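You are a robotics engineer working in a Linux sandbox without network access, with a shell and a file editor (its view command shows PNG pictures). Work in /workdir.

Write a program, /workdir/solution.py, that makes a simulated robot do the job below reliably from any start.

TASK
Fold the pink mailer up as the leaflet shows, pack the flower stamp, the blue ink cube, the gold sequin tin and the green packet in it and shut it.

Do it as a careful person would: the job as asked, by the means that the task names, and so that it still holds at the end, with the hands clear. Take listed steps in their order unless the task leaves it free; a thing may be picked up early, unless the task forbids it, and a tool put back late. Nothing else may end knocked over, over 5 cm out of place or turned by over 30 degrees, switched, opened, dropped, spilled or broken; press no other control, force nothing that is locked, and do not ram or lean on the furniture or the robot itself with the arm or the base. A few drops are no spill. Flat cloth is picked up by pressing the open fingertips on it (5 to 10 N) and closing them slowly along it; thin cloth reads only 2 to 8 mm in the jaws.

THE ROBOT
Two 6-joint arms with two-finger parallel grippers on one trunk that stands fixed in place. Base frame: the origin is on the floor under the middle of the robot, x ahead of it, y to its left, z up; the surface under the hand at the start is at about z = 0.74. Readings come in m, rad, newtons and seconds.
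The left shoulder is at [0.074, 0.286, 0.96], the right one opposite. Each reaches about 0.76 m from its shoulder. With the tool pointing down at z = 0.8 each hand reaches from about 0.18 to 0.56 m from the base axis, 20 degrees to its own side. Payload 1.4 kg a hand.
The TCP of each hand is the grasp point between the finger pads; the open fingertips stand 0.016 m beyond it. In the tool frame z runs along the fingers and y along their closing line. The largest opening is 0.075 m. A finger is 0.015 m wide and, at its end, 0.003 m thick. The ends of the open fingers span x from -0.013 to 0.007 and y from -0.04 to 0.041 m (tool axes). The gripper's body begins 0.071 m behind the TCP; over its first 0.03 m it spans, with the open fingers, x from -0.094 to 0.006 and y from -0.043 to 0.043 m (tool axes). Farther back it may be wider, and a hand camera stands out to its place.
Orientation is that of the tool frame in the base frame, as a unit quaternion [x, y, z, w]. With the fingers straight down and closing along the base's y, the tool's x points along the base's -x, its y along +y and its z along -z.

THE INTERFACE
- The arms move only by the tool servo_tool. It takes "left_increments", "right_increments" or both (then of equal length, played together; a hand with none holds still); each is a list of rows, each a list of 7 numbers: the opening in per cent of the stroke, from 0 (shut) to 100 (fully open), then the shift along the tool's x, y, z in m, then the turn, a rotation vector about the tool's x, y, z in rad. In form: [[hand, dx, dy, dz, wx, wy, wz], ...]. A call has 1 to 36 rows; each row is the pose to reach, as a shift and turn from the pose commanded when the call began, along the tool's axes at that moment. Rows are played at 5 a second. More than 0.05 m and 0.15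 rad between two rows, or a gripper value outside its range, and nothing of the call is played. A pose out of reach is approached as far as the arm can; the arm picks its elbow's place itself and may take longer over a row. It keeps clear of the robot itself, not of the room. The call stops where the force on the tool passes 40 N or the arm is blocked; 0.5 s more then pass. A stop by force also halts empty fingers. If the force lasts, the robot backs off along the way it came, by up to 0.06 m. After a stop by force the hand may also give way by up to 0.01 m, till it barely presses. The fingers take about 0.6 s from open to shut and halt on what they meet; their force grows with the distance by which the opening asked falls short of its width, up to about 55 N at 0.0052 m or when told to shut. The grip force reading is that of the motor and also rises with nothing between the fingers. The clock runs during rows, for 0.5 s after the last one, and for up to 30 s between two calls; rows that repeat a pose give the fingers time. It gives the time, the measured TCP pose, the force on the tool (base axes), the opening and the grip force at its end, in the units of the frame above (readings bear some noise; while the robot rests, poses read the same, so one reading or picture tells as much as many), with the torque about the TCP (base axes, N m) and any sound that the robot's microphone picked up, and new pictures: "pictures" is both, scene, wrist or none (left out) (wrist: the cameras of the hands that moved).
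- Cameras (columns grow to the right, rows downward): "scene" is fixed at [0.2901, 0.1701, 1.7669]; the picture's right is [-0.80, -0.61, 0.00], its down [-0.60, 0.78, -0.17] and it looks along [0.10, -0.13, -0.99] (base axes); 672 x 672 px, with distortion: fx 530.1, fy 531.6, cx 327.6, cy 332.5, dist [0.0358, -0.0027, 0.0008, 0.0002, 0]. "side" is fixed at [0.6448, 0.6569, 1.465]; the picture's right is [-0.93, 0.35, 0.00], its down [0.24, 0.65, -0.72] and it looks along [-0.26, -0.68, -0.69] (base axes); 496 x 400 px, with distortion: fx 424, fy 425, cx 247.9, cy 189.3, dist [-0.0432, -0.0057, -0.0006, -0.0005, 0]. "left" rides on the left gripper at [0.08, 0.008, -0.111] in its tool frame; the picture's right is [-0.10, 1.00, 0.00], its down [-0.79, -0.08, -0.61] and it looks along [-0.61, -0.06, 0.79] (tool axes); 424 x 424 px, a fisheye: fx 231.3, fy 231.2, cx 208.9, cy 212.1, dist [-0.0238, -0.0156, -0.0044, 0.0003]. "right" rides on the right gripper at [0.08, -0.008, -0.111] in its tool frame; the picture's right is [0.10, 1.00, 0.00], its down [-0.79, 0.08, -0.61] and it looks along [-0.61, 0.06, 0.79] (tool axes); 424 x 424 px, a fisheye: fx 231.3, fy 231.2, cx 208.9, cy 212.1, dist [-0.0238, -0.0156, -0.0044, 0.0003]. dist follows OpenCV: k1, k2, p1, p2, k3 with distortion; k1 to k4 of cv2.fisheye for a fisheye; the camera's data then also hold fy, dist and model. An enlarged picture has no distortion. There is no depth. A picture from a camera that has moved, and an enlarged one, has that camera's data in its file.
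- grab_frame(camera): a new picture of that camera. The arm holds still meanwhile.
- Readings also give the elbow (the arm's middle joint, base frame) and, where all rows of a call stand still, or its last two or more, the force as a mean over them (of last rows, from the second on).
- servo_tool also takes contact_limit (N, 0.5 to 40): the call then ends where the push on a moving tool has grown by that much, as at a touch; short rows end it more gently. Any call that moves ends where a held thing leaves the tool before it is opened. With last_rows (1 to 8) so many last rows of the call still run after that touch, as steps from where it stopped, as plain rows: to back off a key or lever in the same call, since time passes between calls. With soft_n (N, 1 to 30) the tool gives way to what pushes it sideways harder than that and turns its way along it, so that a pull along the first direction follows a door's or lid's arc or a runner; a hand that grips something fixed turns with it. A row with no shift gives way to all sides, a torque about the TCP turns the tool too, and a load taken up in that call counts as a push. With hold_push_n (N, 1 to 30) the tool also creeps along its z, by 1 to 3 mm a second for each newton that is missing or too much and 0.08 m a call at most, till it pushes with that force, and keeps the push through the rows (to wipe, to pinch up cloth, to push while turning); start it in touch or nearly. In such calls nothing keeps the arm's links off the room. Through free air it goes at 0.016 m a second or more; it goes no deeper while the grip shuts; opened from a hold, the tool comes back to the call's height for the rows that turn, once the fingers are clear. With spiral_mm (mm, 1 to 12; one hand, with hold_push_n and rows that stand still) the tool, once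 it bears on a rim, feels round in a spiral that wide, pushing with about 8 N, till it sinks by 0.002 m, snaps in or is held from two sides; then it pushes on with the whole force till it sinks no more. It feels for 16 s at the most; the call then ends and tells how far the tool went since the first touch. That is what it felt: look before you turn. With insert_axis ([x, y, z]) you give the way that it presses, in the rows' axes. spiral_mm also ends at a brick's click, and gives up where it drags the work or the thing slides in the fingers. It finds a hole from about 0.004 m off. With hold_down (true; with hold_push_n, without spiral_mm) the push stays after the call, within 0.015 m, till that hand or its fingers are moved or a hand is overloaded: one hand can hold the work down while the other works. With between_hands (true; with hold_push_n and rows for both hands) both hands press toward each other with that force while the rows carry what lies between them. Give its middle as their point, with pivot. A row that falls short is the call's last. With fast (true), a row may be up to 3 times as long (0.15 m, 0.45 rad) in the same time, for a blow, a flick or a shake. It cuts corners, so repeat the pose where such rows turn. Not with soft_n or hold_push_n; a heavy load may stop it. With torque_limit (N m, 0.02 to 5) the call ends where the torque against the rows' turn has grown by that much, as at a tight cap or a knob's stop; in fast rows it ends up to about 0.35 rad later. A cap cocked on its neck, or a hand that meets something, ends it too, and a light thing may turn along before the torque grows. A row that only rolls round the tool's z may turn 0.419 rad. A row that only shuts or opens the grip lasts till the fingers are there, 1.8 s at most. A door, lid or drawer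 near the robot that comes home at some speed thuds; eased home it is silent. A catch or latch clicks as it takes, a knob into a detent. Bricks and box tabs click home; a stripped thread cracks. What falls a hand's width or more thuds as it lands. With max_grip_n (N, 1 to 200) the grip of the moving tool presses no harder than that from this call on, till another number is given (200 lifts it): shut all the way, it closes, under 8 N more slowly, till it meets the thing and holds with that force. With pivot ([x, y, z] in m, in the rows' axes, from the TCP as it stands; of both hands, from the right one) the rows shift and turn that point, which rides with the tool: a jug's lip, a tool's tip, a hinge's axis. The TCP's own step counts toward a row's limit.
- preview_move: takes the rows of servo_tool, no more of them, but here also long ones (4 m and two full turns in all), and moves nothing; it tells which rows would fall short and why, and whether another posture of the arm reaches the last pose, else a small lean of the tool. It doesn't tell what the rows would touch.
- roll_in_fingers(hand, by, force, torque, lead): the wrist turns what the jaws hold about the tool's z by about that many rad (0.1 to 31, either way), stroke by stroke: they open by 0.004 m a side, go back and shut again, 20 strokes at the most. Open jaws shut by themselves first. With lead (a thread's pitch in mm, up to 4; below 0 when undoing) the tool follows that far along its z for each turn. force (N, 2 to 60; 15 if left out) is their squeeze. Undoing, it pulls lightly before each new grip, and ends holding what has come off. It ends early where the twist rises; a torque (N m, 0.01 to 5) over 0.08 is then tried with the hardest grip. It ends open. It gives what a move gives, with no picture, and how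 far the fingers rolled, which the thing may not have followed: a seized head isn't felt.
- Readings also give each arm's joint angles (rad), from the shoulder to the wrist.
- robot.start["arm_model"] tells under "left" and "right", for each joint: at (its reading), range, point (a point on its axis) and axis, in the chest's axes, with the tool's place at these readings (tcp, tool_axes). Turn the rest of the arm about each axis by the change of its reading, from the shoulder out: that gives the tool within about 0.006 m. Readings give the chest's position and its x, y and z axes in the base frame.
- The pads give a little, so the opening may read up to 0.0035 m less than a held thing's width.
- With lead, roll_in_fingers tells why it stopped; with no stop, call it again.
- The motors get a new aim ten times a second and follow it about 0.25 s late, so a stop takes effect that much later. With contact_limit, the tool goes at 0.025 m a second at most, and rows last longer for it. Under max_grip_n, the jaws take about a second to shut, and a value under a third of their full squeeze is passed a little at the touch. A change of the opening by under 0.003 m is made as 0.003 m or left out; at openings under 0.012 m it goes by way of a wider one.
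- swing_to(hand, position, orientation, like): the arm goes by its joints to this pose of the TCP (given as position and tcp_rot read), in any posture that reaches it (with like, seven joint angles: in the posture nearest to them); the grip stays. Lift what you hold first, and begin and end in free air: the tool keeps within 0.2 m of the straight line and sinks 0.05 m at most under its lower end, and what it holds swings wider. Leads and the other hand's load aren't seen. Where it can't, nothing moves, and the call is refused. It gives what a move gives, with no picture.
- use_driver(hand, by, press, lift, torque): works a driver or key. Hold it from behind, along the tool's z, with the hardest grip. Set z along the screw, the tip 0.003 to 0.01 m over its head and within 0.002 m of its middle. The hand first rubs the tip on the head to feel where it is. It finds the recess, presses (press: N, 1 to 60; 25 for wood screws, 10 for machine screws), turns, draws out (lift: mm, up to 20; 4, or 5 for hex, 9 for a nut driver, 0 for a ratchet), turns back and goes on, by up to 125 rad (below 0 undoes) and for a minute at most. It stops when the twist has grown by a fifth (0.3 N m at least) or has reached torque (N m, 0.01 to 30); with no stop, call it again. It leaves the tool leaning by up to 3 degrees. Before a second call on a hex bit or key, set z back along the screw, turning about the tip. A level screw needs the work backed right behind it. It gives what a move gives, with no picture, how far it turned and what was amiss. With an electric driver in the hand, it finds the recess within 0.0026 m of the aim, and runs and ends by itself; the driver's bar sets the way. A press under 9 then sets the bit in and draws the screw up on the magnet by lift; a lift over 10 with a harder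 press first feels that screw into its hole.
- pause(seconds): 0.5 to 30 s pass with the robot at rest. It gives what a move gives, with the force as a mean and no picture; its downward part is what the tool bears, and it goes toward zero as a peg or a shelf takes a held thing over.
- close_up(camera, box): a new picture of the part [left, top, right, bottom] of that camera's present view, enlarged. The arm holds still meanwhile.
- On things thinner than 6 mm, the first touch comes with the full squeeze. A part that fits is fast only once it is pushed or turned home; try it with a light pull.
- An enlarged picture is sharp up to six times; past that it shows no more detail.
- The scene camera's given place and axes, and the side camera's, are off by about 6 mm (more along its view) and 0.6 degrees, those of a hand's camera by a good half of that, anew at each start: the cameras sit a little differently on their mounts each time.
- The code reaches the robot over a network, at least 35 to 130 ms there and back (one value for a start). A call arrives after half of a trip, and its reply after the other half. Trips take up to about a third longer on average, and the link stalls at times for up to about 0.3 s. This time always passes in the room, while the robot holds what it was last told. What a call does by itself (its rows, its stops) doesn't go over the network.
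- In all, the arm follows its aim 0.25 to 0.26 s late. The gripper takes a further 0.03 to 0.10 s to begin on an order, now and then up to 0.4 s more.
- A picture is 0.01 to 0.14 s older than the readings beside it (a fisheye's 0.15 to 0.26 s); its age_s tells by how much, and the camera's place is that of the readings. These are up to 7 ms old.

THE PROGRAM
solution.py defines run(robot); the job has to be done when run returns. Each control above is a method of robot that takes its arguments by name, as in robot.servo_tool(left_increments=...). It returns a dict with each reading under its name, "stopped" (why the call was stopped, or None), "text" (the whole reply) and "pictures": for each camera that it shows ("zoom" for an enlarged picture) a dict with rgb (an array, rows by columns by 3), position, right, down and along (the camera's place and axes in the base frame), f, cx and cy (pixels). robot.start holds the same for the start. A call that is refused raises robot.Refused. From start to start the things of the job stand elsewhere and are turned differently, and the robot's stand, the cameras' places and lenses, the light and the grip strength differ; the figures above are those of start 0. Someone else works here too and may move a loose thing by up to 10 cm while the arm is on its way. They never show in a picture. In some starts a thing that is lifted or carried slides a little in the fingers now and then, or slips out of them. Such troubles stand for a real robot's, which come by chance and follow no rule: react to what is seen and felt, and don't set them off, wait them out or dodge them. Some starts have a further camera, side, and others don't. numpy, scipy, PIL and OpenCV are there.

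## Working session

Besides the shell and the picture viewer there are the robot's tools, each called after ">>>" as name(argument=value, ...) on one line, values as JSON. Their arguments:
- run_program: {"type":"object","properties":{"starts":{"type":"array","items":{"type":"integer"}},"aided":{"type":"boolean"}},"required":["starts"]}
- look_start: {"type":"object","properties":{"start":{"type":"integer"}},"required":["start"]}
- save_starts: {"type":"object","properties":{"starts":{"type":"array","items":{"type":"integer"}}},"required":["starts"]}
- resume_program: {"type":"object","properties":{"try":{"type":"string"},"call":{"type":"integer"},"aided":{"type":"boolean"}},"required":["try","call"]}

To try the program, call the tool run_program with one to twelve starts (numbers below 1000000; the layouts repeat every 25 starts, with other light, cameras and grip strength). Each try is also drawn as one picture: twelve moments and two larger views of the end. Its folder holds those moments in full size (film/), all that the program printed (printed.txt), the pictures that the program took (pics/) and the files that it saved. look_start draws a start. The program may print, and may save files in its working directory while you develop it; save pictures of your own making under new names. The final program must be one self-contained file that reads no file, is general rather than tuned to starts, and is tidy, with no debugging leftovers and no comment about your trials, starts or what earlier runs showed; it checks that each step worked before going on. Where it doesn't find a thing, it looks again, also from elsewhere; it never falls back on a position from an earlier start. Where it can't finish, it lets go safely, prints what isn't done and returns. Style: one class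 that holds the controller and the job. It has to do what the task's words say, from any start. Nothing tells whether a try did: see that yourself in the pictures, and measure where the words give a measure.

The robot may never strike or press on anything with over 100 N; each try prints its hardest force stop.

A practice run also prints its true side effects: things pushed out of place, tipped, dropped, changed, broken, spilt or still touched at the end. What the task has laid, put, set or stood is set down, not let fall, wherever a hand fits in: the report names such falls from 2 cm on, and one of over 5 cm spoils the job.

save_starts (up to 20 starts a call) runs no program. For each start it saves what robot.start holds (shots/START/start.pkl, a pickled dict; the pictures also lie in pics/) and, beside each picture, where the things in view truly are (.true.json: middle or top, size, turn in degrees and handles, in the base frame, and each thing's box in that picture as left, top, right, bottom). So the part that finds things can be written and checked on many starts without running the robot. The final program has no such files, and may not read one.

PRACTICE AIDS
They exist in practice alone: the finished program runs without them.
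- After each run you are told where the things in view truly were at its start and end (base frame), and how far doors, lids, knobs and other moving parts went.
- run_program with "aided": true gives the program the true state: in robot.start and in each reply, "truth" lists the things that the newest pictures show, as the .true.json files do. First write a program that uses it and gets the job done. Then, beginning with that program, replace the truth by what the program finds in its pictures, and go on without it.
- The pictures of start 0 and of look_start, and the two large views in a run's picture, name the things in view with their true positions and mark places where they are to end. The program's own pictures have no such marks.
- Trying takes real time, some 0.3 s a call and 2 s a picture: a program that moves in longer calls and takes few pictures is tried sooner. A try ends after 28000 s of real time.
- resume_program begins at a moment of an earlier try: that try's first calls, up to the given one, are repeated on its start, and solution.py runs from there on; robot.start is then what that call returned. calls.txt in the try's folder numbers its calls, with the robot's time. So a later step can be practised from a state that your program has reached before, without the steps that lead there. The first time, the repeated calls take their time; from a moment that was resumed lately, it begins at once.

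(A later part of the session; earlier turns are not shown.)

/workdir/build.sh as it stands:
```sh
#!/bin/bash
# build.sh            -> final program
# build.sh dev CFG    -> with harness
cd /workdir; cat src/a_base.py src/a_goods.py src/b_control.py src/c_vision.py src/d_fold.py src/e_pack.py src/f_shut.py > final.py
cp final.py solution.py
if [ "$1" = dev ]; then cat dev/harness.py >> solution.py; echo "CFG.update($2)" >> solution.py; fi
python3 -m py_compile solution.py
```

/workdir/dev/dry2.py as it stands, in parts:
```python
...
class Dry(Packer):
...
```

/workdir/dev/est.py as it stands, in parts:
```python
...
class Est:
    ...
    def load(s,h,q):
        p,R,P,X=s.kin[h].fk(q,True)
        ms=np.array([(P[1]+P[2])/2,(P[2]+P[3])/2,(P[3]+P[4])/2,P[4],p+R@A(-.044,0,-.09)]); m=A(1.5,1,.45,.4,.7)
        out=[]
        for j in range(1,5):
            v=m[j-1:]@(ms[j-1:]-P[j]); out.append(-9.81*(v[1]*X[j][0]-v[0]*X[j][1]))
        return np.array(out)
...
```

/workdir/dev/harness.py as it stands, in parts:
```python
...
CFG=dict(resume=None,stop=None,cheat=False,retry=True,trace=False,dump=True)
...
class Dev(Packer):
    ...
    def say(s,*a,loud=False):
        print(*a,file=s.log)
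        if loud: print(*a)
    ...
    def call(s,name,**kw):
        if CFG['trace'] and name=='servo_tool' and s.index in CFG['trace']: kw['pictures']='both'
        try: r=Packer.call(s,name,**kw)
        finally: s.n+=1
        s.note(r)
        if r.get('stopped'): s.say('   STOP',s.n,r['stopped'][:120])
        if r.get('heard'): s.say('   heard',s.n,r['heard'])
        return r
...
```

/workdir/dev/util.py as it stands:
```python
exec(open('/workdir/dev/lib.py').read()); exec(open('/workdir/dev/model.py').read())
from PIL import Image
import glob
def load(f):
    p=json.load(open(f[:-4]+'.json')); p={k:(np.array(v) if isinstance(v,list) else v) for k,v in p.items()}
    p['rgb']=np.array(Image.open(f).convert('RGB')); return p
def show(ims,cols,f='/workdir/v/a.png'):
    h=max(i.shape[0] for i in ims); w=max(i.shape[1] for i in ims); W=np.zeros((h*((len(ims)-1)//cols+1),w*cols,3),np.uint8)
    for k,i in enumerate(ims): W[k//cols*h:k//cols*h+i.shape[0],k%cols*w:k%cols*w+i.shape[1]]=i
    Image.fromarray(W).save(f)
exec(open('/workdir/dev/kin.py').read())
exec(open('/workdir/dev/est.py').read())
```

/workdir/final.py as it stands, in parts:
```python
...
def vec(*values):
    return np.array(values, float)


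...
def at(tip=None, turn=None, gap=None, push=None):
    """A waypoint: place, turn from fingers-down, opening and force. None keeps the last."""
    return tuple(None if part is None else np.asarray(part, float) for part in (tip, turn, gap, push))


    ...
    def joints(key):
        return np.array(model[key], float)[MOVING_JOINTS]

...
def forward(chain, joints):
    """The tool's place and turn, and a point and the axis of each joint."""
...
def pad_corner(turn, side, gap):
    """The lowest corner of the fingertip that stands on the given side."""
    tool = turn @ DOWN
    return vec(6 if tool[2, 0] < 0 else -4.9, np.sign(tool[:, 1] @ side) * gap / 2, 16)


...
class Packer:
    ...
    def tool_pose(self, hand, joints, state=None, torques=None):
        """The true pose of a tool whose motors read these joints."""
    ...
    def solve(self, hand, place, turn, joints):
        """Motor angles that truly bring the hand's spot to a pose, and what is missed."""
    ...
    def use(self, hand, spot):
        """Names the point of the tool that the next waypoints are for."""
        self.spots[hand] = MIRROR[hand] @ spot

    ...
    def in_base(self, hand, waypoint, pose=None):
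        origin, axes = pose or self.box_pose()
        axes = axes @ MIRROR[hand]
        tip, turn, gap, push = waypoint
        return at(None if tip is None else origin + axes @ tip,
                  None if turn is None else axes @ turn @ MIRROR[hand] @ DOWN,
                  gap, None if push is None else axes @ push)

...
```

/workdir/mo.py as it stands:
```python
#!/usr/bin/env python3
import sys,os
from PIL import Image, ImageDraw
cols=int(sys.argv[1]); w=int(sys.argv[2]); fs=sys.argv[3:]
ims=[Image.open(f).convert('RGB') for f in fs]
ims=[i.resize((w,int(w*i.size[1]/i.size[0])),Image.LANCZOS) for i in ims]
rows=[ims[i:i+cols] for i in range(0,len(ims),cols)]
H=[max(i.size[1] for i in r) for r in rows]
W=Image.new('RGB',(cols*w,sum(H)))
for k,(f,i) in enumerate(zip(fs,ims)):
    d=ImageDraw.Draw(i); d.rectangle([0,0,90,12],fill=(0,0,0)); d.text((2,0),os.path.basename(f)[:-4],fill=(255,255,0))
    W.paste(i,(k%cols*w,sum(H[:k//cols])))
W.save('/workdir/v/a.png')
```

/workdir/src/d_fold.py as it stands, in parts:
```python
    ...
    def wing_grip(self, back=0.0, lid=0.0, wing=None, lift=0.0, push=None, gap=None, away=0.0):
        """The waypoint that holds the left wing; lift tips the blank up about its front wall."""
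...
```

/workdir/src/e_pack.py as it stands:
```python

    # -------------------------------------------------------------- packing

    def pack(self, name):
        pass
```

```bash
cd /workdir; sed -n '/== 1/,$p' runs/085_start12/log.txt | cut -c1-170 | grep -v '   all' | head -120
```

```text
== 1 laying the blank out @22 t=19.3 real=35
#23 t=21.9 lay_out l tip=[  0.6 150.1  63. ] err=[0.6 0.1 0. ] rot=0.3 F=[-0.4  0.4  0.2] gap=0.0
#23 t=21.9 lay_out r tip=[   0.4 -149.8   63.6] err=[0.4 0.2 0.6] rot=0.6 F=[-1.5  0.1  0.4] gap=0.0
  look0 #26 share=0.96 box=[440.7  46.6   1.2] d=[-4.3  1.6  0.2] tilt=0.0 
#27 t=23.8 lay_out l tip=[ -0.8 150.   12.6] err=[-0.8 -0.   0.6] rot=0.2 F=[-0.1  0.1 -0.1] gap=0.0
#27 t=23.8 lay_out r tip=[  -0.7 -149.4   13.1] err=[-0.7  0.6  1.1] rot=0.5 F=[ 0.6  0.2 -0.6] gap=0.0
#28 t=25.2 lay_out l tip=[  0.2 150.5   2.9] err=[ 0.2  0.5 -0.2] rot=0.3 F=[-0.5  0.   3. ] gap=0.0
#28 t=25.2 lay_out r tip=[  -0.5 -150.3    3.4] err=[-0.4 -0.3  0.4] rot=0.4 F=[-1.3  0.4  4.5] gap=0.0
#29 t=29.4 slide l tip=[-73.4 220.3   3. ] err=[ 3.5 -3.3 -0. ] rot=1.2 F=[ 1.6 -1.2  1.4] gap=0.0
#29 t=29.4 slide r tip=[-37.  -83.4   3.4] err=[ 4.4 -9.1  0.4] rot=2.3 F=[-0.5 -3.   5.3] gap=0.0
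#30 t=31.2 lay_out l tip=[ -1.8 150.1  92.5] err=[-1.7  0.1 -0.5] rot=0.3 F=[ 1.2 -1.  -0.1] gap=74.5
#30 t=31.2 lay_out r tip=[  -1.4 -150.2   92.6] err=[-1.4 -0.2 -0.4] rot=0.5 F=[ 0.4 -0.8 -0.3] gap=75.0
  look1 #33 share=0.94 box=[390.3 106.    7. ] d=[-5.7  2.  -0. ] tilt=0.0 
#34 t=33.3 lay_out l tip=[ 90.9 126.7  65.6] err=[0.9 1.7 2.6] rot=0.2 F=[-1.1  0.6  0.7] gap=0.0
#34 t=33.3 lay_out r tip=[  88.7 -126.    65.9] err=[-1.3 -1.   2.9] rot=0.3 F=[-0.8 -0.5  0.3] gap=0.0
  look2 #37 share=0.94 box=[391.1 105.4   7. ] d=[-4.9  1.4 -0. ] tilt=0.0 
#38 t=35.2 lay_out l tip=[ 90.4 125.6  13.5] err=[0.4 0.6 1.5] rot=0.3 F=[-1.4  0.2  1. ] gap=0.0
#38 t=35.2 lay_out r tip=[  91.1 -123.7   15.5] err=[1.1 1.3 3.5] rot=0.4 F=[ 0.4  0.3 -0.4] gap=0.0
#39 t=36.6 lay_out l tip=[ 89.6 126.6   2.1] err=[-0.4  1.6 -0.9] rot=0.3 F=[1.3 0.2 5.4] gap=0.0
#39 t=36.6 lay_out r tip=[  89.1 -125.8    3.4] err=[-0.8 -0.8  0.4] rot=0.3 F=[-2.8 -1.1  6.9] gap=0.0
#40 t=39.2 slide l tip=[ 83.  136.4   2.5] err=[ 4.5 -6.1 -0.5] rot=1.6 F=[ 0.8 -1.4  2.8] gap=0.0
#40 t=39.2 slide r tip=[  87.3 -116.7    4.4] err=[ 4.3 -9.2  1.4] rot=2.3 F=[ 0.7 -2.6  6.9] gap=0.0
#41 t=41.0 lay_out l tip=[ 88.2 126.1  92.7] err=[-1.8  1.1 -0.3] rot=0.4 F=[ 0.5 -0.4  0.3] gap=75.0
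#41 t=41.0 lay_out r tip=[  89.3 -125.8   90.3] err=[-0.7 -0.8 -2.7] rot=0.3 F=[ 0.4  0.5 -0.1] gap=74.5
  look3 #44 share=0.94 box=[387.3 111.5   8.3] d=[-4.7  1.5  0.3] tilt=0.0 
== 2 the back wall @44 t=41.0 real=88
#45 t=43.5 bear_on r tip=[148.4 -49.1  12. ] err=[-1.6  0.9  1. ] rot=0.3 F=[-0.1  0.1  0.8] gap=74.5
#46 t=45.0 bear_on r tip=[144.9 -50.6  -1. ] err=[-5.  -0.6 -4. ] rot=1.2 F=[-1.7 -1.4 13.7] gap=74.5
#47 t=46.0 bear_on r tip=[141.5 -52.6  -5.5] err=[-8.5 -2.6 -8.5] rot=1.5 F=[-1.2 -0.9 20.7] gap=74.5
#48 t=47.8 raise_wing l tip=[189.6 163.8  47.5] err=[-2.4 -1.7  1. ] rot=0.3 F=[-2.1 -0.2  0.5] gap=41.2
  look4 #51 share=0.83 box=[386.6 111.1   8.3] d=[-5.4  1.1  0.3] tilt=0.0 
#52 t=49.5 raise_wing l tip=[190.3 143.9  13.2] err=[-1.7 -1.6  3.7] rot=0.4 F=[-0.6  0.1  0.6] gap=41.2
#53 t=50.9 raise_wing l tip=[191.5 144.6   1. ] err=[-0.5  0.1  2. ] rot=0.4 F=[-1.   0.8  1.5] gap=41.2
#54 t=52.4 raise_wing l tip=[190.2 132.6  -1.9] err=[-1.8 -7.9 -0.9] rot=1.3 F=[-1.4  8.2  6.4] gap=42.0
#54 t=52.4 raise_wing r tip=[146.5 -48.3   2.1] err=[-7.2  0.5 -6.2] rot=1.0 F=[-0.8 -4.1 23. ] gap=74.5
#55 t=58.0 raise_wing l tip=[190.9 116.3  41.3] err=[-1.1  1.1 -8.5] rot=0.8 F=[0.6 4.9 2. ] gap=41.7
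#56 t=60.0 raise_wing l tip=[196.2 173.6  48.3] err=[-0.8  0.2  0.8] rot=0.3 F=[ 0.6 -0.2 -1. ] gap=41.2
#56 t=60.0 raise_wing r tip=[145.5 -51.2  -0. ] err=[-8.2 -2.4 -8.3] rot=1.8 F=[-1.9 -1.6 20.8] gap=74.5
  look5 #59 share=0.83 box=[386.9 110.7   8.3] d=[-5.1  0.7  0.3] tilt=0.0 LW=22/21
#60 t=63.3 take_flat_wing l tip=[195.2 152.    7. ] err=[-0.8 -0.   2. ] rot=0.3 F=[ 0.  -0.   0.5] gap=28.3
#61 t=64.7 take_flat_wing l tip=[194.6 119.5   5.2] err=[-1.3 -0.4  0.2] rot=0.2 F=[ 0.2  0.5 -0.4] gap=28.3
#62 t=66.0 take_flat_wing l tip=[203.2 121.3  27.8] err=[-0.8  0.9 -1.4] rot=0.5 F=[-0.2  1.  -1.1] gap=8.7
#63 t=67.7 pinch l tip=[202.8 119.5  29.3] err=[-1.2 -0.8  0.1] rot=0.3 F=[-0.2  0.8  0.1] gap=2.5
#64 t=69.7 rise r tip=[156.  -47.4  58.5] err=[ 1.4  0.9 -1.5] rot=0.2 F=[ 0.2 -0.2 -1.3] gap=74.5
#65 t=72.7 bear_on r tip=[-95.7 -14.8  11.8] err=[-0.7  0.2  0.8] rot=0.2 F=[-0.3  0.  -0.6] gap=37.2
#66 t=74.3 bear_on r tip=[-96.3 -16.9   2.5] err=[-1.3 -1.9 -0.5] rot=0.4 F=[ 1.2  0.4 15.4] gap=37.2
#67 t=75.3 bear_on r tip=[-98.1 -19.    0.1] err=[-3.1 -4.  -2.9] rot=0.8 F=[ 0.1 -1.5 22.7] gap=37.2
#68 t=80.3 crease_front l tip=[  3.2 127.9 257.7] err=[ 1.3  0.7 -1.2] rot=0.2 F=[1.3 0.8 0.1] gap=2.8
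#69 t=82.4 crease_front l tip=[143.1 124.5 167.3] err=[ 0.3  0.6 -3.3] rot=0.5 F=[-1.9  0.6  0.2] gap=2.8
#70 t=84.4 rise r tip=[-95.5 -17.1  53.4] err=[-0.5 -2.  -1.6] rot=0.4 F=[-0.2  0.  -0.8] gap=37.2
#71 t=87.0 crease_front l tip=[198.4 118.6  46.3] err=[-2.7 -1.8  4.8] rot=1.4 F=[0.1 0.8 1.4] gap=2.8
#71 t=87.0 crease_front r tip=[ -4.2 -75.2  89.9] err=[ 0.8 -0.2 -0.1] rot=0.4 F=[ 0.2 -0.7  0.5] gap=40.3
  look6 #74 share=0.81 box=[425.5  75.   20.3] d=[-4.5 -0.   0.3] tilt=0.0 front=31/31 lid=0/9
#75 t=89.4 bear_on r tip=[ -6.6 -43.4  12. ] err=[-1.6 -1.4  1. ] rot=0.2 F=[-2.6  0.3 -0.1] gap=7.3
#76 t=90.9 bear_on r tip=[ -8.8 -41.6   2.7] err=[-3.8  0.4 -0.3] rot=1.1 F=[ 0.2 -3.4 17.4] gap=7.3
#77 t=91.7 bear_on r tip=[ -9.9 -41.8   1.6] err=[-4.8  0.2 -1.4] rot=1.2 F=[ 0.7 -2.8 20.8] gap=7.3
#78 t=96.1 raise_back l tip=[ 64.5 135.2 142.6] err=[ 4.5  4.8 -1.4] rot=2.2 F=[4.7 4.  0.3] gap=3.1
#79 t=98.9 raise_back l tip=[141.3 133.7 113.8] err=[-3.7  6.4 -4.4] rot=3.2 F=[-1.8  2.3 -0.2] gap=2.8
#80 t=100.1 raise_back r tip=[ -8.6 -40.4   5.3] err=[-3.6  1.6  2.3] rot=1.3 F=[-2.   0.5  4.5] gap=7.0
#81 t=102.7 slide l tip=[176.2 132.3 117.9] err=[ 1.7  0.3 -0.2] rot=0.8 F=[-0.9  0.2 -0.6] gap=2.5
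#81 t=102.7 slide r tip=[-8.8  4.7  5.1] err=[ 6.1 -3.8  2.1] rot=1.2 F=[ 0.  -3.1  7.4] gap=7.0
#82 t=104.0 rise r tip=[ -3.1 -43.3  57.6] err=[ 1.9 -1.3 -2.4] rot=0.5 F=[-0.6 -1.1 -0.6] gap=7.3
#83 t=106.2 fold_back r tip=[  -0.6 -204.5   70.7] err=[-0.6  0.5  0.7] rot=0.2 F=[ 0.4  1.3 -0.5] gap=74.8
  look7 #86 share=0.91 box=[420.7 112.2   8.7] d=[-5.3  1.2 -0.3] tilt=0.0 back=48/47
#87 t=108.4 bear_on r tip=[  -0.7 -213.7   13.2] err=[-0.7 -1.7  2.2] rot=0.2 F=[ 1.4 -0.7  0.4] gap=74.8
#88 t=109.9 bear_on r tip=[  -3.1 -213.8    2.1] err=[-3.1 -1.8 -0.9] rot=0.3 F=[ 1.6 -2.1 16.4] gap=74.5
#89 t=110.9 bear_on r tip=[  -6.7 -214.6   -1. ] err=[-6.7 -2.6 -4. ] rot=0.8 F=[ 2.4 -1.6 22.9] gap=74.5
#90 t=115.3 fold_back l tip=[-32.9 130.9 109.7] err=[-1.7  0.5 -0. ] rot=0.5 F=[ 3.7 -0.9  0.7] gap=2.8
#91 t=117.1 fold_back l tip=[ 18.4 130.7 136.4] err=[12.8  0.3  8.6] rot=3.8 F=[-2.3  4.2 14.1] gap=2.2
#92 t=118.1 fold_back l tip=[ 15.7 130.3 133.7] err=[14.2 -0.1  9.6] rot=3.8 F=[-4.3  7.1 21.5] gap=2.2
#93 t=119.0 fold_back l tip=[  9.5 130.8 128.6] err=[11.   0.4  7.8] rot=3.1 F=[-4.9  7.6 24.2] gap=2.2
#94 t=120.0 fold_back l tip=[ -2.6 130.6 121.3] err=[1.7 0.2 3.9] rot=0.8 F=[-3.6  5.6 16.1] gap=2.2
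#95 t=121.0 fold_back l tip=[ -4.9 130.9 117.7] err=[1.9 0.5 3.9] rot=0.7 F=[-4.5  6.3 21.8] gap=2.0
#96 t=122.0 fold_back l tip=[ -7.8 131.2 113.7] err=[1.3 0.9 3.7] rot=0.6 F=[-5.3  7.  22.4] gap=2.0
#97 t=123.0 fold_back l tip=[-10.1 131.2 109.9] err=[0.9 0.9 3.9] rot=0.5 F=[-5.1  7.9 24.2] gap=2.0
#98 t=123.9 fold_back l tip=[-11.8 131.5 107.4] err=[1.  1.1 5.4] rot=0.8 F=[-6.2  8.8 25.3] gap=2.0
#99 t=124.9 fold_back l tip=[-14.1 131.4 104. ] err=[0.1 1.  6.1] rot=0.5 F=[-7.3 11.4 31.3] gap=2.0
#101 t=136.5 fold_back l tip=[ 77.1 138.1 140.9] err=[-4.3  7.7 -1.7] rot=2.6 F=[-1.9  0.8  3.2] gap=2.0
#102 t=138.0 release l tip=[ 80.2 133.1 141.5] err=[-1.1  2.7 -1.1] rot=0.9 F=[-1.3 -0.3 -0.1] gap=31.9
#103 t=139.2 withdraw l tip=[ 86.6 164.8 176.6] err=[ 0.2 -0.3 -1.7] rot=0.3 F=[-2.4 -0.9 -1.1] gap=31.9
#104 t=141.6 rise r tip=[   1.4 -212.2  114.4] err=[ 1.4 -0.2 -0.6] rot=0.1 F=[-2.8 -0.3 -0.2] gap=74.8
#105 t=143.0 rest l tip=[  2.9 201.9 128.1] err=[ 0.1  1.6 -1.9] rot=0.1 F=[ 0.1 -0.1 -0.4] gap=75.0
#105 t=143.0 rest r tip=[ -24.4 -199.3  129.9] err=[-1.6 -0.3 -0.1] rot=0.5 F=[ 2.1  0.4 -0. ] gap=74.8
  look8 #108 share=0.89 box=[421.8 112.7   8.2] d=[-5.2  1.7 -0.8] tilt=0.0 back=89 lid=-14
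== 3 the front wall @108 t=143.0 real=308
```

```bash
cd /workdir; sed -n '/== 2/,$p' runs/085_start4/log.txt | cut -c1-170 | grep -v '   all' | head -60
```

```text
== 2 the back wall @44 t=38.6 real=80
#45 t=41.0 bear_on r tip=[148.8 -50.6  11.2] err=[-1.2 -0.6  0.2] rot=0.2 F=[1.  0.  1.4] gap=74.8
#46 t=42.6 bear_on r tip=[148.3 -50.6  -2.3] err=[-1.7 -0.5 -5.3] rot=0.4 F=[-1.3 -0.4 11.7] gap=74.8
#47 t=43.5 bear_on r tip=[144.5 -51.9  -7.7] err=[ -5.5  -1.9 -10.7] rot=0.6 F=[ 2.   0.1 20.8] gap=74.8
#48 t=45.6 raise_wing l tip=[192.8 165.8  46. ] err=[ 0.8  0.3 -0.5] rot=0.6 F=[-1.1  0.2 -0.4] gap=41.2
  look4 #51 share=0.87 box=[387.9 188.9   4.9] d=[-8.1 -1.1 -0.1] tilt=0.0 
#52 t=47.2 raise_wing l tip=[191.9 145.6   9.8] err=[-0.1  0.1  0.3] rot=0.1 F=[-0.7  0.3  1. ] gap=41.2
#53 t=48.6 raise_wing l tip=[192.  145.2  -1. ] err=[0.  0.7 0. ] rot=0.2 F=[-1.6 -0.5  0.8] gap=41.2
#54 t=50.2 raise_wing l tip=[190.5 131.8  -2.3] err=[-1.5 -8.7 -1.3] rot=1.0 F=[-0.8  9.6  9.7] gap=42.0
#54 t=50.2 raise_wing r tip=[143.4 -46.   -6. ] err=[-6.3  5.  -9. ] rot=1.5 F=[-0.7  0.3 16.7] gap=74.8
#55 t=55.8 raise_wing l tip=[181.1  96.8  39.1] err=[-10.9 -18.5 -10.6] rot=4.5 F=[-1.7  0.2 -0. ] gap=41.2
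#56 t=57.7 raise_wing l tip=[198.7 174.3  48.9] err=[1.7 0.9 1.4] rot=0.4 F=[-2.6 -0.5  0.4] gap=41.2
#56 t=57.7 raise_wing r tip=[144.6 -54.2  -8.6] err=[ -5.1  -3.2 -11.5] rot=0.6 F=[-0.6 -1.  19.5] gap=74.8
  look5 #59 share=0.87 box=[387.9 183.7   4.7] d=[-7.1 -1.3 -0.3] tilt=0.0 LW=10/10
#60 t=59.8 bear_on r tip=[134.8 -63.3  -7.1] err=[-15.2 -13.3 -18.1] rot=4.3 F=[-4.7 -3.6 23.6] gap=74.8
#61 t=61.2 bear_on r tip=[143.  -57.8  -3.2] err=[-7.  -7.8 -6.2] rot=2.5 F=[-7.  -5.5 18.6] gap=74.8
#62 t=62.0 bear_on r tip=[141.1 -58.1  -5.2] err=[-8.9 -8.1 -8.2] rot=2.5 F=[-5.2 -4.  23.5] gap=74.8
#63 t=63.0 raise_wing l tip=[192.2 166.   45.1] err=[ 0.2  0.5 -1.4] rot=0.3 F=[ 2.5  0.1 -0.1] gap=41.2
  look6 #66 share=0.81 box=[385.4 183.6   4.5] d=[-7.6 -0.4 -0.5] tilt=0.0 
#67 t=64.5 raise_wing l tip=[193.  144.2  11.3] err=[ 1.  -1.3  1.8] rot=0.1 F=[-0.1  0.6  0.9] gap=41.2
#68 t=65.9 raise_wing l tip=[192.4 142.9   1.1] err=[ 0.4 -1.6  2.1] rot=0.3 F=[0.2 0.6 0.6] gap=41.2
#69 t=67.5 raise_wing l tip=[190.7 129.7  -1.8] err=[ -1.3 -10.8  -0.8] rot=1.3 F=[ 2.3 11.2 11.3] gap=42.0
#69 t=67.5 raise_wing r tip=[144.9 -51.6   1.6] err=[-9.6 -3.3 -5.9] rot=2.1 F=[ -5.1 -10.   22.6] gap=74.8
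#70 t=73.0 raise_wing l tip=[182.7  99.3  35.5] err=[ -9.3 -16.  -14.2] rot=4.2 F=[ 1.5  2.  -0.4] gap=41.4
#71 t=75.0 raise_wing l tip=[197.4 174.7  48.1] err=[0.4 1.3 0.6] rot=0.3 F=[-4.4  0.1 -0.3] gap=41.2
#71 t=75.0 raise_wing r tip=[145.4 -54.5  -0.7] err=[-9.2 -6.2 -8.2] rot=2.3 F=[-5.2 -5.3 22.6] gap=74.8
  look7 #74 share=0.80 box=[385.9 184.7   4.7] d=[-8.1 -0.3 -0.3] tilt=0.0 LW=37/34
#75 t=78.3 take_flat_wing l tip=[207.  159.8  29.9] err=[11.1  7.8 24.9] rot=5.6 F=[-15.7  16.3  28.4] gap=27.2
   STOP 76 stopped in row 1 (left hand): the force on the tool passed its limit at 60 N (the readings are from after the stop); the
#76 t=79.2 take_flat_wing l tip=[180.2 145.9   9. ] err=[0. 0. 0.] rot=0.0 F=[-28.3   4.2  19.6] gap=25.5
ravel
    try: Packer.travel(s,ways,**kw)
         ~~~~~~~~~~~~~^^^^^^^^^^^^^
  File "solution.py", line 551, in travel
    self.play({hand: poses + poses[-1:] * dwell for hand, (poses, _) in plans.items()},
    ~~~~~~~~~^^^^^^^^^^^^^^^^^^^^^^^^^^^^^^^^^^^^^^^^^^^^^^^^^^^^^^^^^^^^^^^^^^^^^^^^^^
              {} if grip is None else {"max_grip_n": grip})
              ^^^^^^^^^^^^^^^^^^^^^^^^^^^^^^^^^^^^^^^^^^^^^
  File "solution.py", line 542, in play
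    raise RuntimeError(reply["stopped"] or "a pose was out of reach")
RuntimeError: stopped in row 1 (left hand): the force on the tool passed its limit at 60 N (the readings are from after the stop); the commanded pose is now the measured 
```

```bash
cd /workdir; ls runs/085_start4/film runs/085_start4/pics | tail -45 | tr '\n' ' '; tail -4 runs/085_start4/calls.txt | cut -c1-300; f=$(ls runs/085_start4/film/* | tail -2); python3 mo.py 2 700 $f
```

```text
025_left.png 026_right.json 026_right.png 032_scene.json 032_scene.png 033_left.json 033_left.png 034_right.json 034_right.png 036_scene.json 036_scene.png 037_left.json 037_left.png 038_right.json 038_right.png 044_scene.json 044_scene.png 045_left.json 045_left.png 046_right.json 046_right.png 052_scene.json 052_scene.png 053_left.json 053_left.png 054_right.json 054_right.png 061_scene.json 061_scene.png 062_left.json 062_left.png 063_right.json 063_right.png 069_scene.json 069_scene.png 070_left.json 070_left.png 071_right.json 071_right.png 078_scene.json 078_scene.png 079_left.json 079_left.png 080_right.json 080_right.png 73 75.2 s grab_frame
74 75.2 s grab_frame
75 78.3 s servo_tool
76 79.2 s servo_tool
```

View /workdir/runs/085_start4/film.png

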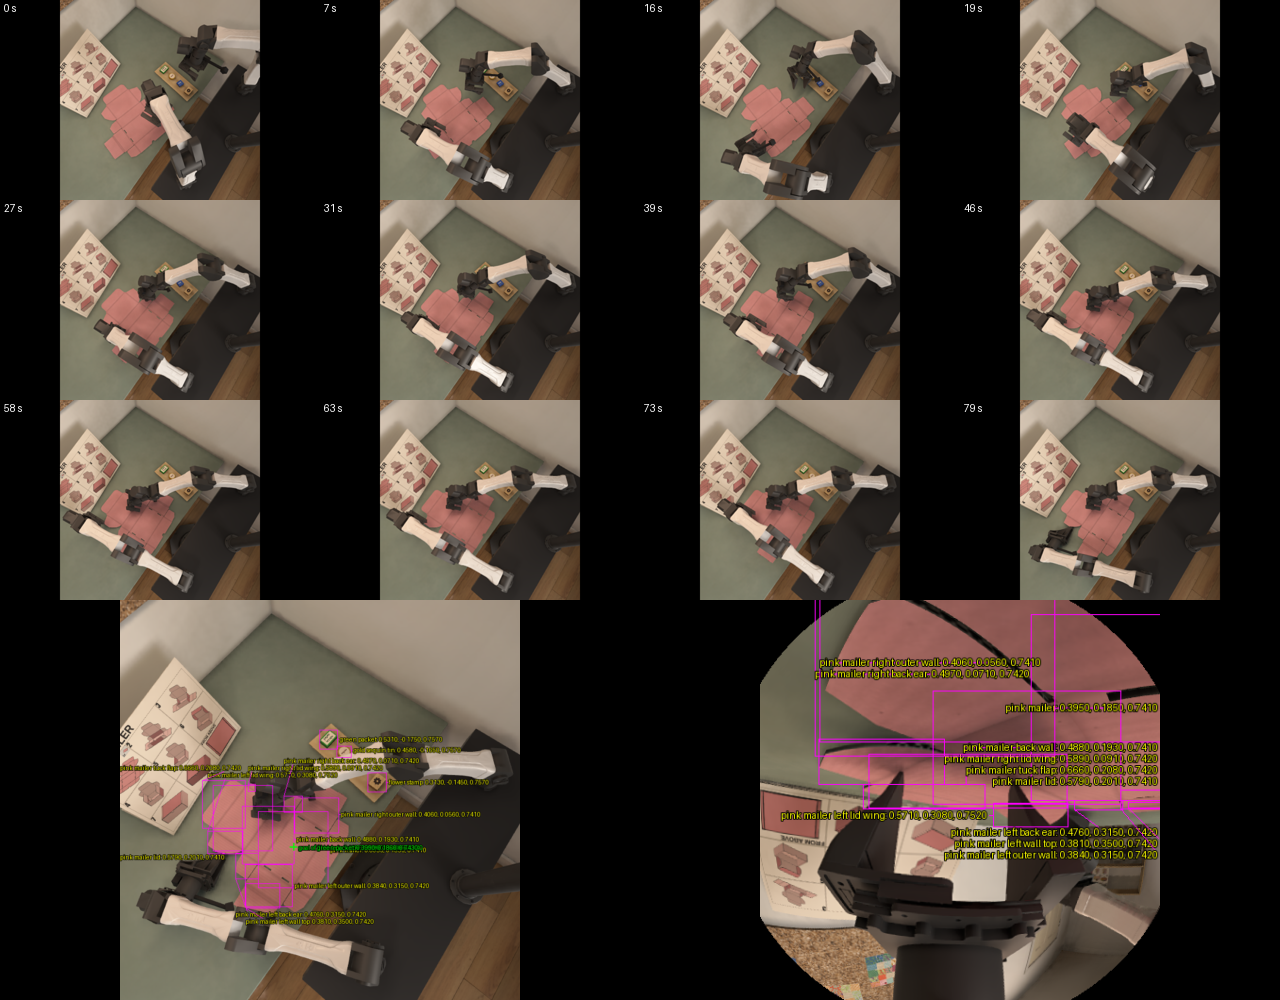

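```bash
cd /workdir; cat dev/geo.py | head -40; cat > dev/t1.py <<'E'
exec(open('/workdir/dev/dry2.py').read().split("if __name__")[0])
L=pickle.load(open('/workdir/runs/085_start4/look_07.pkl','rb'))
d=Dry(); d.chains=L['chains']; d.state=L['after']; 
for p in L['pics'][1:]: d.joints[p['camera']]=p['joints']
print(np.degrees(d.joints['left']), d.state[:21], np.degrees(d.state[3:11]))
turn=d.wing_grip()[1]; d.use('left',pad_corner(turn,Y,28))
for tip in [(196,160,40),(196,152,5),(196,120,5)]:
    w=d.in_base('left',at(tip,turn)); q=d.joints['left']
    for _ in range(3): q,s,a=d.solve('left',w[0],w[1],q)
    d.joints['left']=q; tcp,R=d.tool_pose('left',q)
    print(tip,np.degrees(q),s,a,'cam z',(tcp+R@vec(80,0,-111))[2]-740,'x axis',R[:,0]*100,'pts',forward(d.chains['left'],q)[2][2:,2]-740)
E
python3 dev/t1.py
```

```text
exec(open('/workdir/dev/util.py').read())
X,Y,UP=np.eye(3)
def cloud(gap=0):
    P=[];L=[]
    for s in np.r_[np.arange(0,54,3.),np.arange(54,88,5.)]:
        x0=np.interp(s,(0,12,29,54,87),(-4.9,-16,-26.6,-92,-92)); t=np.interp(s,(0,27,46,87),(2.9,7.7,15.6,20))
        for x in np.linspace(x0,6,max(2,int((6-x0)/4))):
            for y in(0,t/2,t):
                for sg in(1,-1): P.append((x,sg*(gap/2+y),-s)); L.append(('tip' if s<30 else 'fin')+('+' if sg>0 else '-'))
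    for s in np.arange(87,200,8.):
        for k in((1,.8,.6,.4,.2) if s==87 else (1,)):
            for a in np.linspace(0,6.28,50): P.append((-44+50*k*np.cos(a),43*k*np.sin(a),-s)); L.append('body')
    for x in np.arange(6,100,6.):
        for y in(-21,-10,0,10,21):
            for s in(112,127,142): P.append((x,y,-s)); L.append('cam')
    return np.array(P),np.array(L)
def pdist(P,n,T):
    R,t=T[n]; Q=(P-t*1000)@R; poly=PANELS[n][3][:,:2]*1000; a=poly; b=np.roll(poly,-1,0); d=b-a
    u=np.clip(((Q[:,None,:2]-a)*d).sum(2)/(d*d).sum(1),0,1); e=np.linalg.norm(Q[:,None,:2]-a-u[...,None]*d,axis=2).min(1)
    c=((a[:,1]>Q[:,1:2])!=(b[:,1]>Q[:,1:2]))&(Q[:,:1]<d[:,0]*(Q[:,1:2]-a[:,1])/(d[:,1]+1e-12)+a[:,0]); e[c.sum(1)%2==1]=0
    return np.hypot(e,Q[:,2]-1.5)-1.5
def clear(p,M,gap,ang,lim=15,skip=()):
    P,L=cloud(gap); P=P@(M@DOWN).T+p; T=frames(ang); out=[]
    for n in PANELS:
        if n in skip: continue
        d=pdist(P,n,T); k=d.argmin()
        if d[k]<lim: out.append(f'{n}:{d[k]:.0f}({L[k]})')
    k=P[:,2].argmin()
    if P[k,2]<lim: out.append(f'table:{P[k,2]:.0f}({L[k]})')
    return ' '.join(out)
def view(items,ang,f='/workdir/v/a.png',views=((0,2),(1,2),(0,1)),k=1.5):
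    T=frames(ang); ims=[]
    for i,j in views:
        im=np.full((520,520,3),255,np.uint8); o=A(260,420 if j==2 else 260)
        px=lambda Q:np.round(o+Q[:,[i,j]]*A(k,-k)).astype(np.int32)
        for p,M,gap in items:
            P,L=cloud(gap); P=P@(M@DOWN).T+p
            for q,l in zip(px(P),L): cv2.circle(im,tuple(map(int,q)),1,{'b':(150,150,150),'c':(0,150,0)}.get(l[0],(0,0,200) if l[-1]=='+' else (0,160,200)),-1)
        for n,pp in PANELS.items():
            R,t=T[n]; cv2.polylines(im,[px((pp[3]@R.T+t)*1000)],True,(220,0,100),1,cv2.LINE_AA)
[-8.4 62.8 47.2 54.8 82.2 -5.4] [ 2.9  1.2 -7.1  0.  -0.   0.   0.  -0.   0.1 -0.   0.1  0.   0.   0.   0.   0.1  1.1 -2.  -0.  -0.  -0. ] [ 0.  -0.5  0.6  0.5 -1.7  4.3 -1.9  3.1]
(196, 160, 40) [-20.5  83.3  20.6  71.3  40.8 -12.7] 0.02539564843459435 1.681850670836097 cam z 119.27469681125194 x axis [-95.4 -25.7 -15.4] pts [250.9 250.3 179.9 153.6]
(196, 152, 5) [-19.7  87.2  20.6  67.7  40.8 -12.3] 0.010591416148213647 0.787701475359436 cam z 85.06404781623996 x axis [-95.8 -24.7 -14.3] pts [232.8 214.8 144.1 118. ]
(196, 120, 5) [-16.3  79.2  37.2  56.2  40.8  -7.9] 0.0 0.0 cam z 85.69574534726223 x axis [-96.2 -23.8 -13.4] pts [269.4 214.1 145.7 117.8]
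```

```bash
cd /workdir; ls runs/085_start4/film; python3 - <<'E'
import cv2,glob
fs=sorted(glob.glob('/workdir/runs/085_start4/film/*'))
im=cv2.imread(fs[-1]); print(fs[-1],im.shape)
fs=[f for f in fs if 'scene' in f or True]
ims=[cv2.imread(f) for f in fs[-3:]]
import numpy as np
print([i.shape for i in ims])
cv2.imwrite('/workdir/v/a.png',np.hstack([cv2.resize(i[int(i.shape[0]*.4):int(i.shape[0]*.95),:int(i.shape[1]*.55)],(600,600),interpolation=cv2.INTER_CUBIC) for i in ims[-2:]]))
E
```

```text
00_0s.png
01_7s.png
02_16s.png
03_19s.png
04_27s.png
05_31s.png
06_39s.png
07_46s.png
08_58s.png
09_63s.png
10_73s.png
11_79s.png
/workdir/runs/085_start4/film/11_79s.png (400, 640, 3)
[(400, 640, 3), (400, 640, 3), (400, 640, 3)]
```

View /workdir/v/a.png

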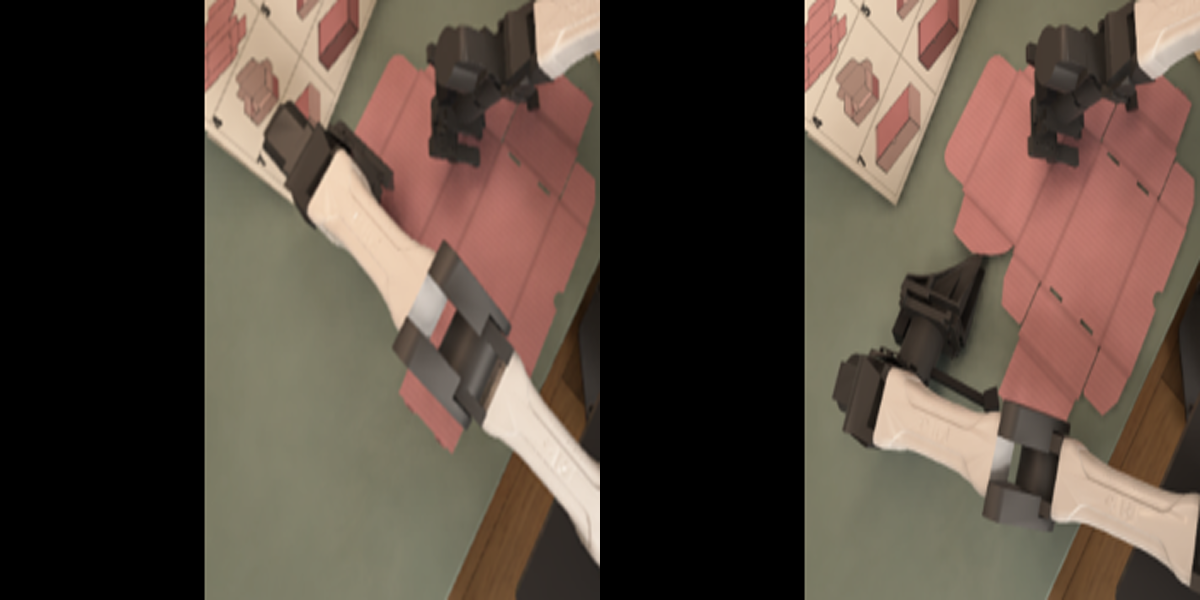

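```bash
cd /workdir; cat >> dev/t1.py <<'E'
print(np.degrees(d.chains['left'].range).T)
print(forward(d.chains['left'],q)[2])
E
python3 dev/t1.py | tail -9; sed -i 's|gap={s.gap(h):.1f}'"'"')|gap={s.gap(h):.1f} q={np.round(np.degrees(s.read_joints(h))).astype(int)}'"'"')|' dev/harness.py; grep -n "q={" dev/harness.py | cut -c1-60; python3 mo.py 2 600 runs/085_start4/pics/079_left.png runs/085_start4/pics/080_right.png
```

```text
(196, 120, 5) [-16.3  79.2  37.2  56.2  40.8  -7.9] 0.0 0.0 cam z 85.69574534726223 x axis [-96.2 -23.8 -13.4] pts [269.4 214.1 145.7 117.8]
[[-148.  -88.    2.  -88.    2. -118.]
 [ 173.  118.  175.   88.  178.  118.]]
[[  60.1  300.   919.1]
 [  79.3  305.6  960. ]
 [ 328.2  378.5 1009.4]
 [ 564.4  447.7  954.1]
 [ 611.   461.4  885.7]
 [ 583.8  425.6  857.8]]
39:                s.say(f'#{s.n} t={s.reading["t"]} {f.f_co
```

View /workdir/v/a.png

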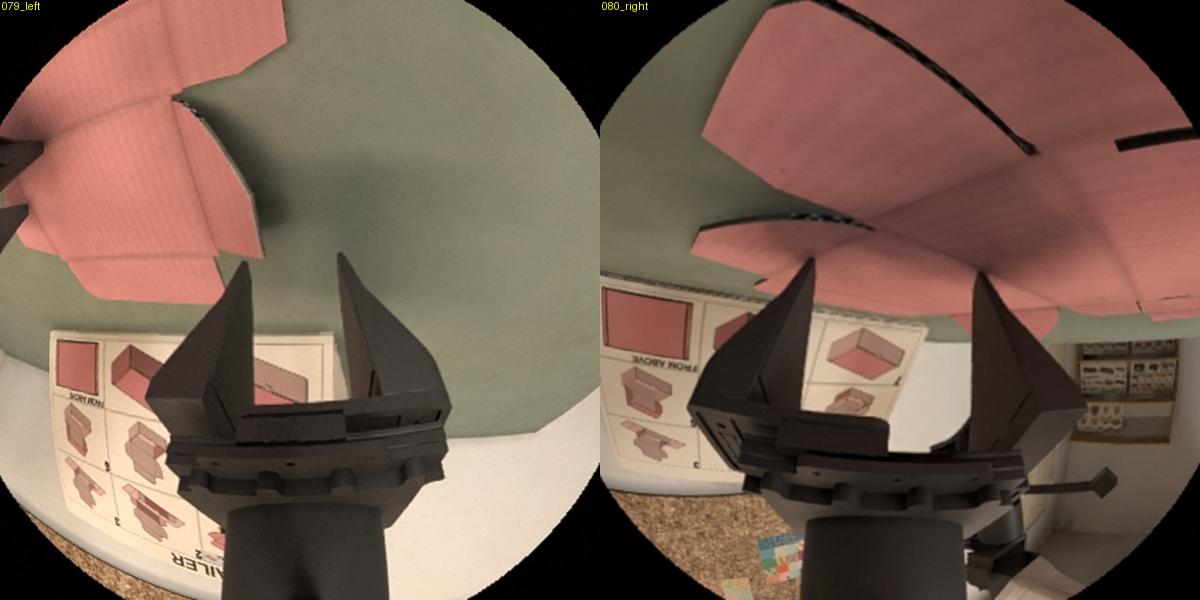

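```bash
cd /workdir; python3 - <<'E'
p='dev/harness.py'; s=open(p).read()
s=s.replace("        if r.get('heard'):","        if CFG.get('text') and name=='servo_tool': s.say('   TEXT',r['text'][:400].replace('\\n',' | '))\n        if r.get('heard'):")
open(p,'w').write(s)
E
./build.sh dev "stop=3,retry=False,resume=('085_start4',2),text=True"
```

```text
(no output)
```

>>> resume_program(try="085_start4", call=44, aided=true)

```text
start 4: the program ran to its end; ended at 138 s after 61 calls; force stops 0; side effects: none; picture: runs/086_start4/film.png
truly, at the start (base frame, m): pink mailer middle [0.417, 0.217, 0.741], turned -103.0 degrees; flower stamp middle [0.313, -0.145, 0.757], turned -92.0 degrees; pink mailer inside top [0.421, 0.216, 0.743], turned -103.0 degrees; blue ink cube middle [0.385, -0.155, 0.757], turned -106.0 degrees; gold sequin tin middle [0.458, -0.165, 0.757], turned -98.0 degrees; green packet middle [0.531, -0.175, 0.757], turned -94.0 degrees; pink mailer right front ear middle [0.301, 0.118, 0.741], turned to -0.0 degrees (shut 90.0, open 0.0); pink mailer right outer wall middle [0.389, 0.09, 0.741], turned to 0.0 degrees (shut 90.0, open 0.0); pink mailer front wall middle [0.327, 0.237, 0.741], turned to 0.0 degrees (shut 90.0, open 0.0); pink mailer right wall top middle [0.382, 0.056, 0.741], turned to 0.0 degrees (shut 90.0, open 0.0); pink mailer right inner wall middle [0.374, 0.023, 0.741], turned to 0.0 degrees (shut 90.0, open 0.0); pink mailer right back ear middle [0.48, 0.078, 0.741], turned to 0.0 degrees (shut 90.0, open 0.0); pink mailer back wall middle [0.508, 0.197, 0.741], turned to -0.0 degrees (shut 90.0, open 0.0); swap goods board middle [0.422, -0.16, 0.744], turned -98.0 degrees; pink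 mailer left front ear middle [0.354, 0.357, 0.741], turned to -0.0 degrees (shut 90.0, open 0.0); pink mailer left outer wall middle [0.446, 0.344, 0.741], turned to 0.0 degrees (shut 90.0, open 0.0)
truly, at the end (base frame, m): pink mailer middle [0.429, 0.172, 0.742], turned -78.0 degrees; flower stamp middle [0.313, -0.145, 0.757], turned -92.0 degrees; pink mailer inside top [0.433, 0.173, 0.743], turned -78.0 degrees; blue ink cube middle [0.385, -0.155, 0.757], turned -106.0 degrees; gold sequin tin middle [0.458, -0.165, 0.757], turned -98.0 degrees; green packet middle [0.531, -0.175, 0.757], turned -94.0 degrees; pink mailer left inner wall middle [0.387, 0.366, 0.742], turned to 0.0 degrees (shut 90.0, open 0.0); pink mailer right inner wall middle [0.471, -0.023, 0.741], turned to 0.3 degrees (shut 90.0, open 0.0); pink mailer left wall top middle [0.394, 0.333, 0.742], turned to 0.3 degrees (shut 90.0, open 0.0); pink mailer right wall top middle [0.464, 0.011, 0.742], turned to -0.3 degrees (shut 90.0, open 0.0); pink mailer left lid wing middle [0.534, 0.307, 0.844], turned to 2.9 degrees (shut 90.0, open 0.0); pink mailer left back ear middle [0.481, 0.308, 0.766], turned to 1.2 degrees (shut 90.0, open 0.0); pink mailer right front ear middle [0.369, 0.034, 0.756], turned to 0.2 degrees (shut 90.0, open 0.0); pink mailer left outer wall middle [0.402, 0.299, 0.742], turned to 0.4 degrees (shut 90.0, open 0.0); pink mailer right outer wall middle [0.457, 0.045, 0.742], turned to -0.0 degrees (shut 90.0, open 0.0); pink mailer left front ear middle [0.318, 0.273, 0.756], turned to 0.2 degrees (shut 90.0, open 0.0)
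truly, parts that move: pink mailer right front ear turns from 90 (shut) to 0 (open) degrees: -0 at the start, -0 to 0.3 on the way, 0.2 at the end; pink mailer right outer wall turns from 90 (shut) to 0 (open) degrees: 0 at the start, -9.5 to 2 on the way, -0 at the end; pink mailer front wall turns from 90 (shut) to 0 (open) degrees: 0 at the start, 0 to 64.1 on the way, 28.9 at the end; pink mailer right wall top turns from 90 (shut) to 0 (open) degrees: 0 at the start, -0.3 to 2.7 on the way, -0.3 at the end; pink mailer right inner wall turns from 90 (shut) to 0 (open) degrees: 0 at the start, 0 to 4.4 on the way, 0.3 at the end; pink mailer right back ear turns from 90 (shut) to 0 (open) degrees: 0 at the start, -0.1 to 0.1 on the way, 0.1 at the end; pink mailer back wall turns from 90 (shut) to 0 (open) degrees: -0 at the start, -0.1 to 72.8 on the way, 43.6 at the end; pink mailer left front ear turns from 90 (shut) to 0 (open) degrees: -0 at the start, -0 to 0.2 on the way, 0.2 at the end
== 2 the back wall @44 t=38.8 real=0
  look4 #52 share=0.87 box=[387.8 188.8   4.9] d=[-8.2 -1.2 -0.1] tilt=0.0 
  look5 #60 share=0.85 box=[388.1 186.8   4.6] d=[-7.9 -1.2 -0.4] tilt=0.0 LW=20/19
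  look6 #75 share=0.81 box=[422.3 143.5  16.9] d=[-7.7 -0.5 -0.1] tilt=0.0 front=28/29 lid=0/10
  look7 #88 share=0.88 box=[418.1 171.   12.9] d=[-8.9 -0.  -0.1] tilt=0.0 back=46
  look8 #105 share=0.82 box=[420.6 171.   12.1] d=[-8.4 -1.   0.1] tilt=0.0 back=60 lid=-21 LBE=-28/1 LW=8/3
Trouble with the back wall: the back wall does not stand.
```

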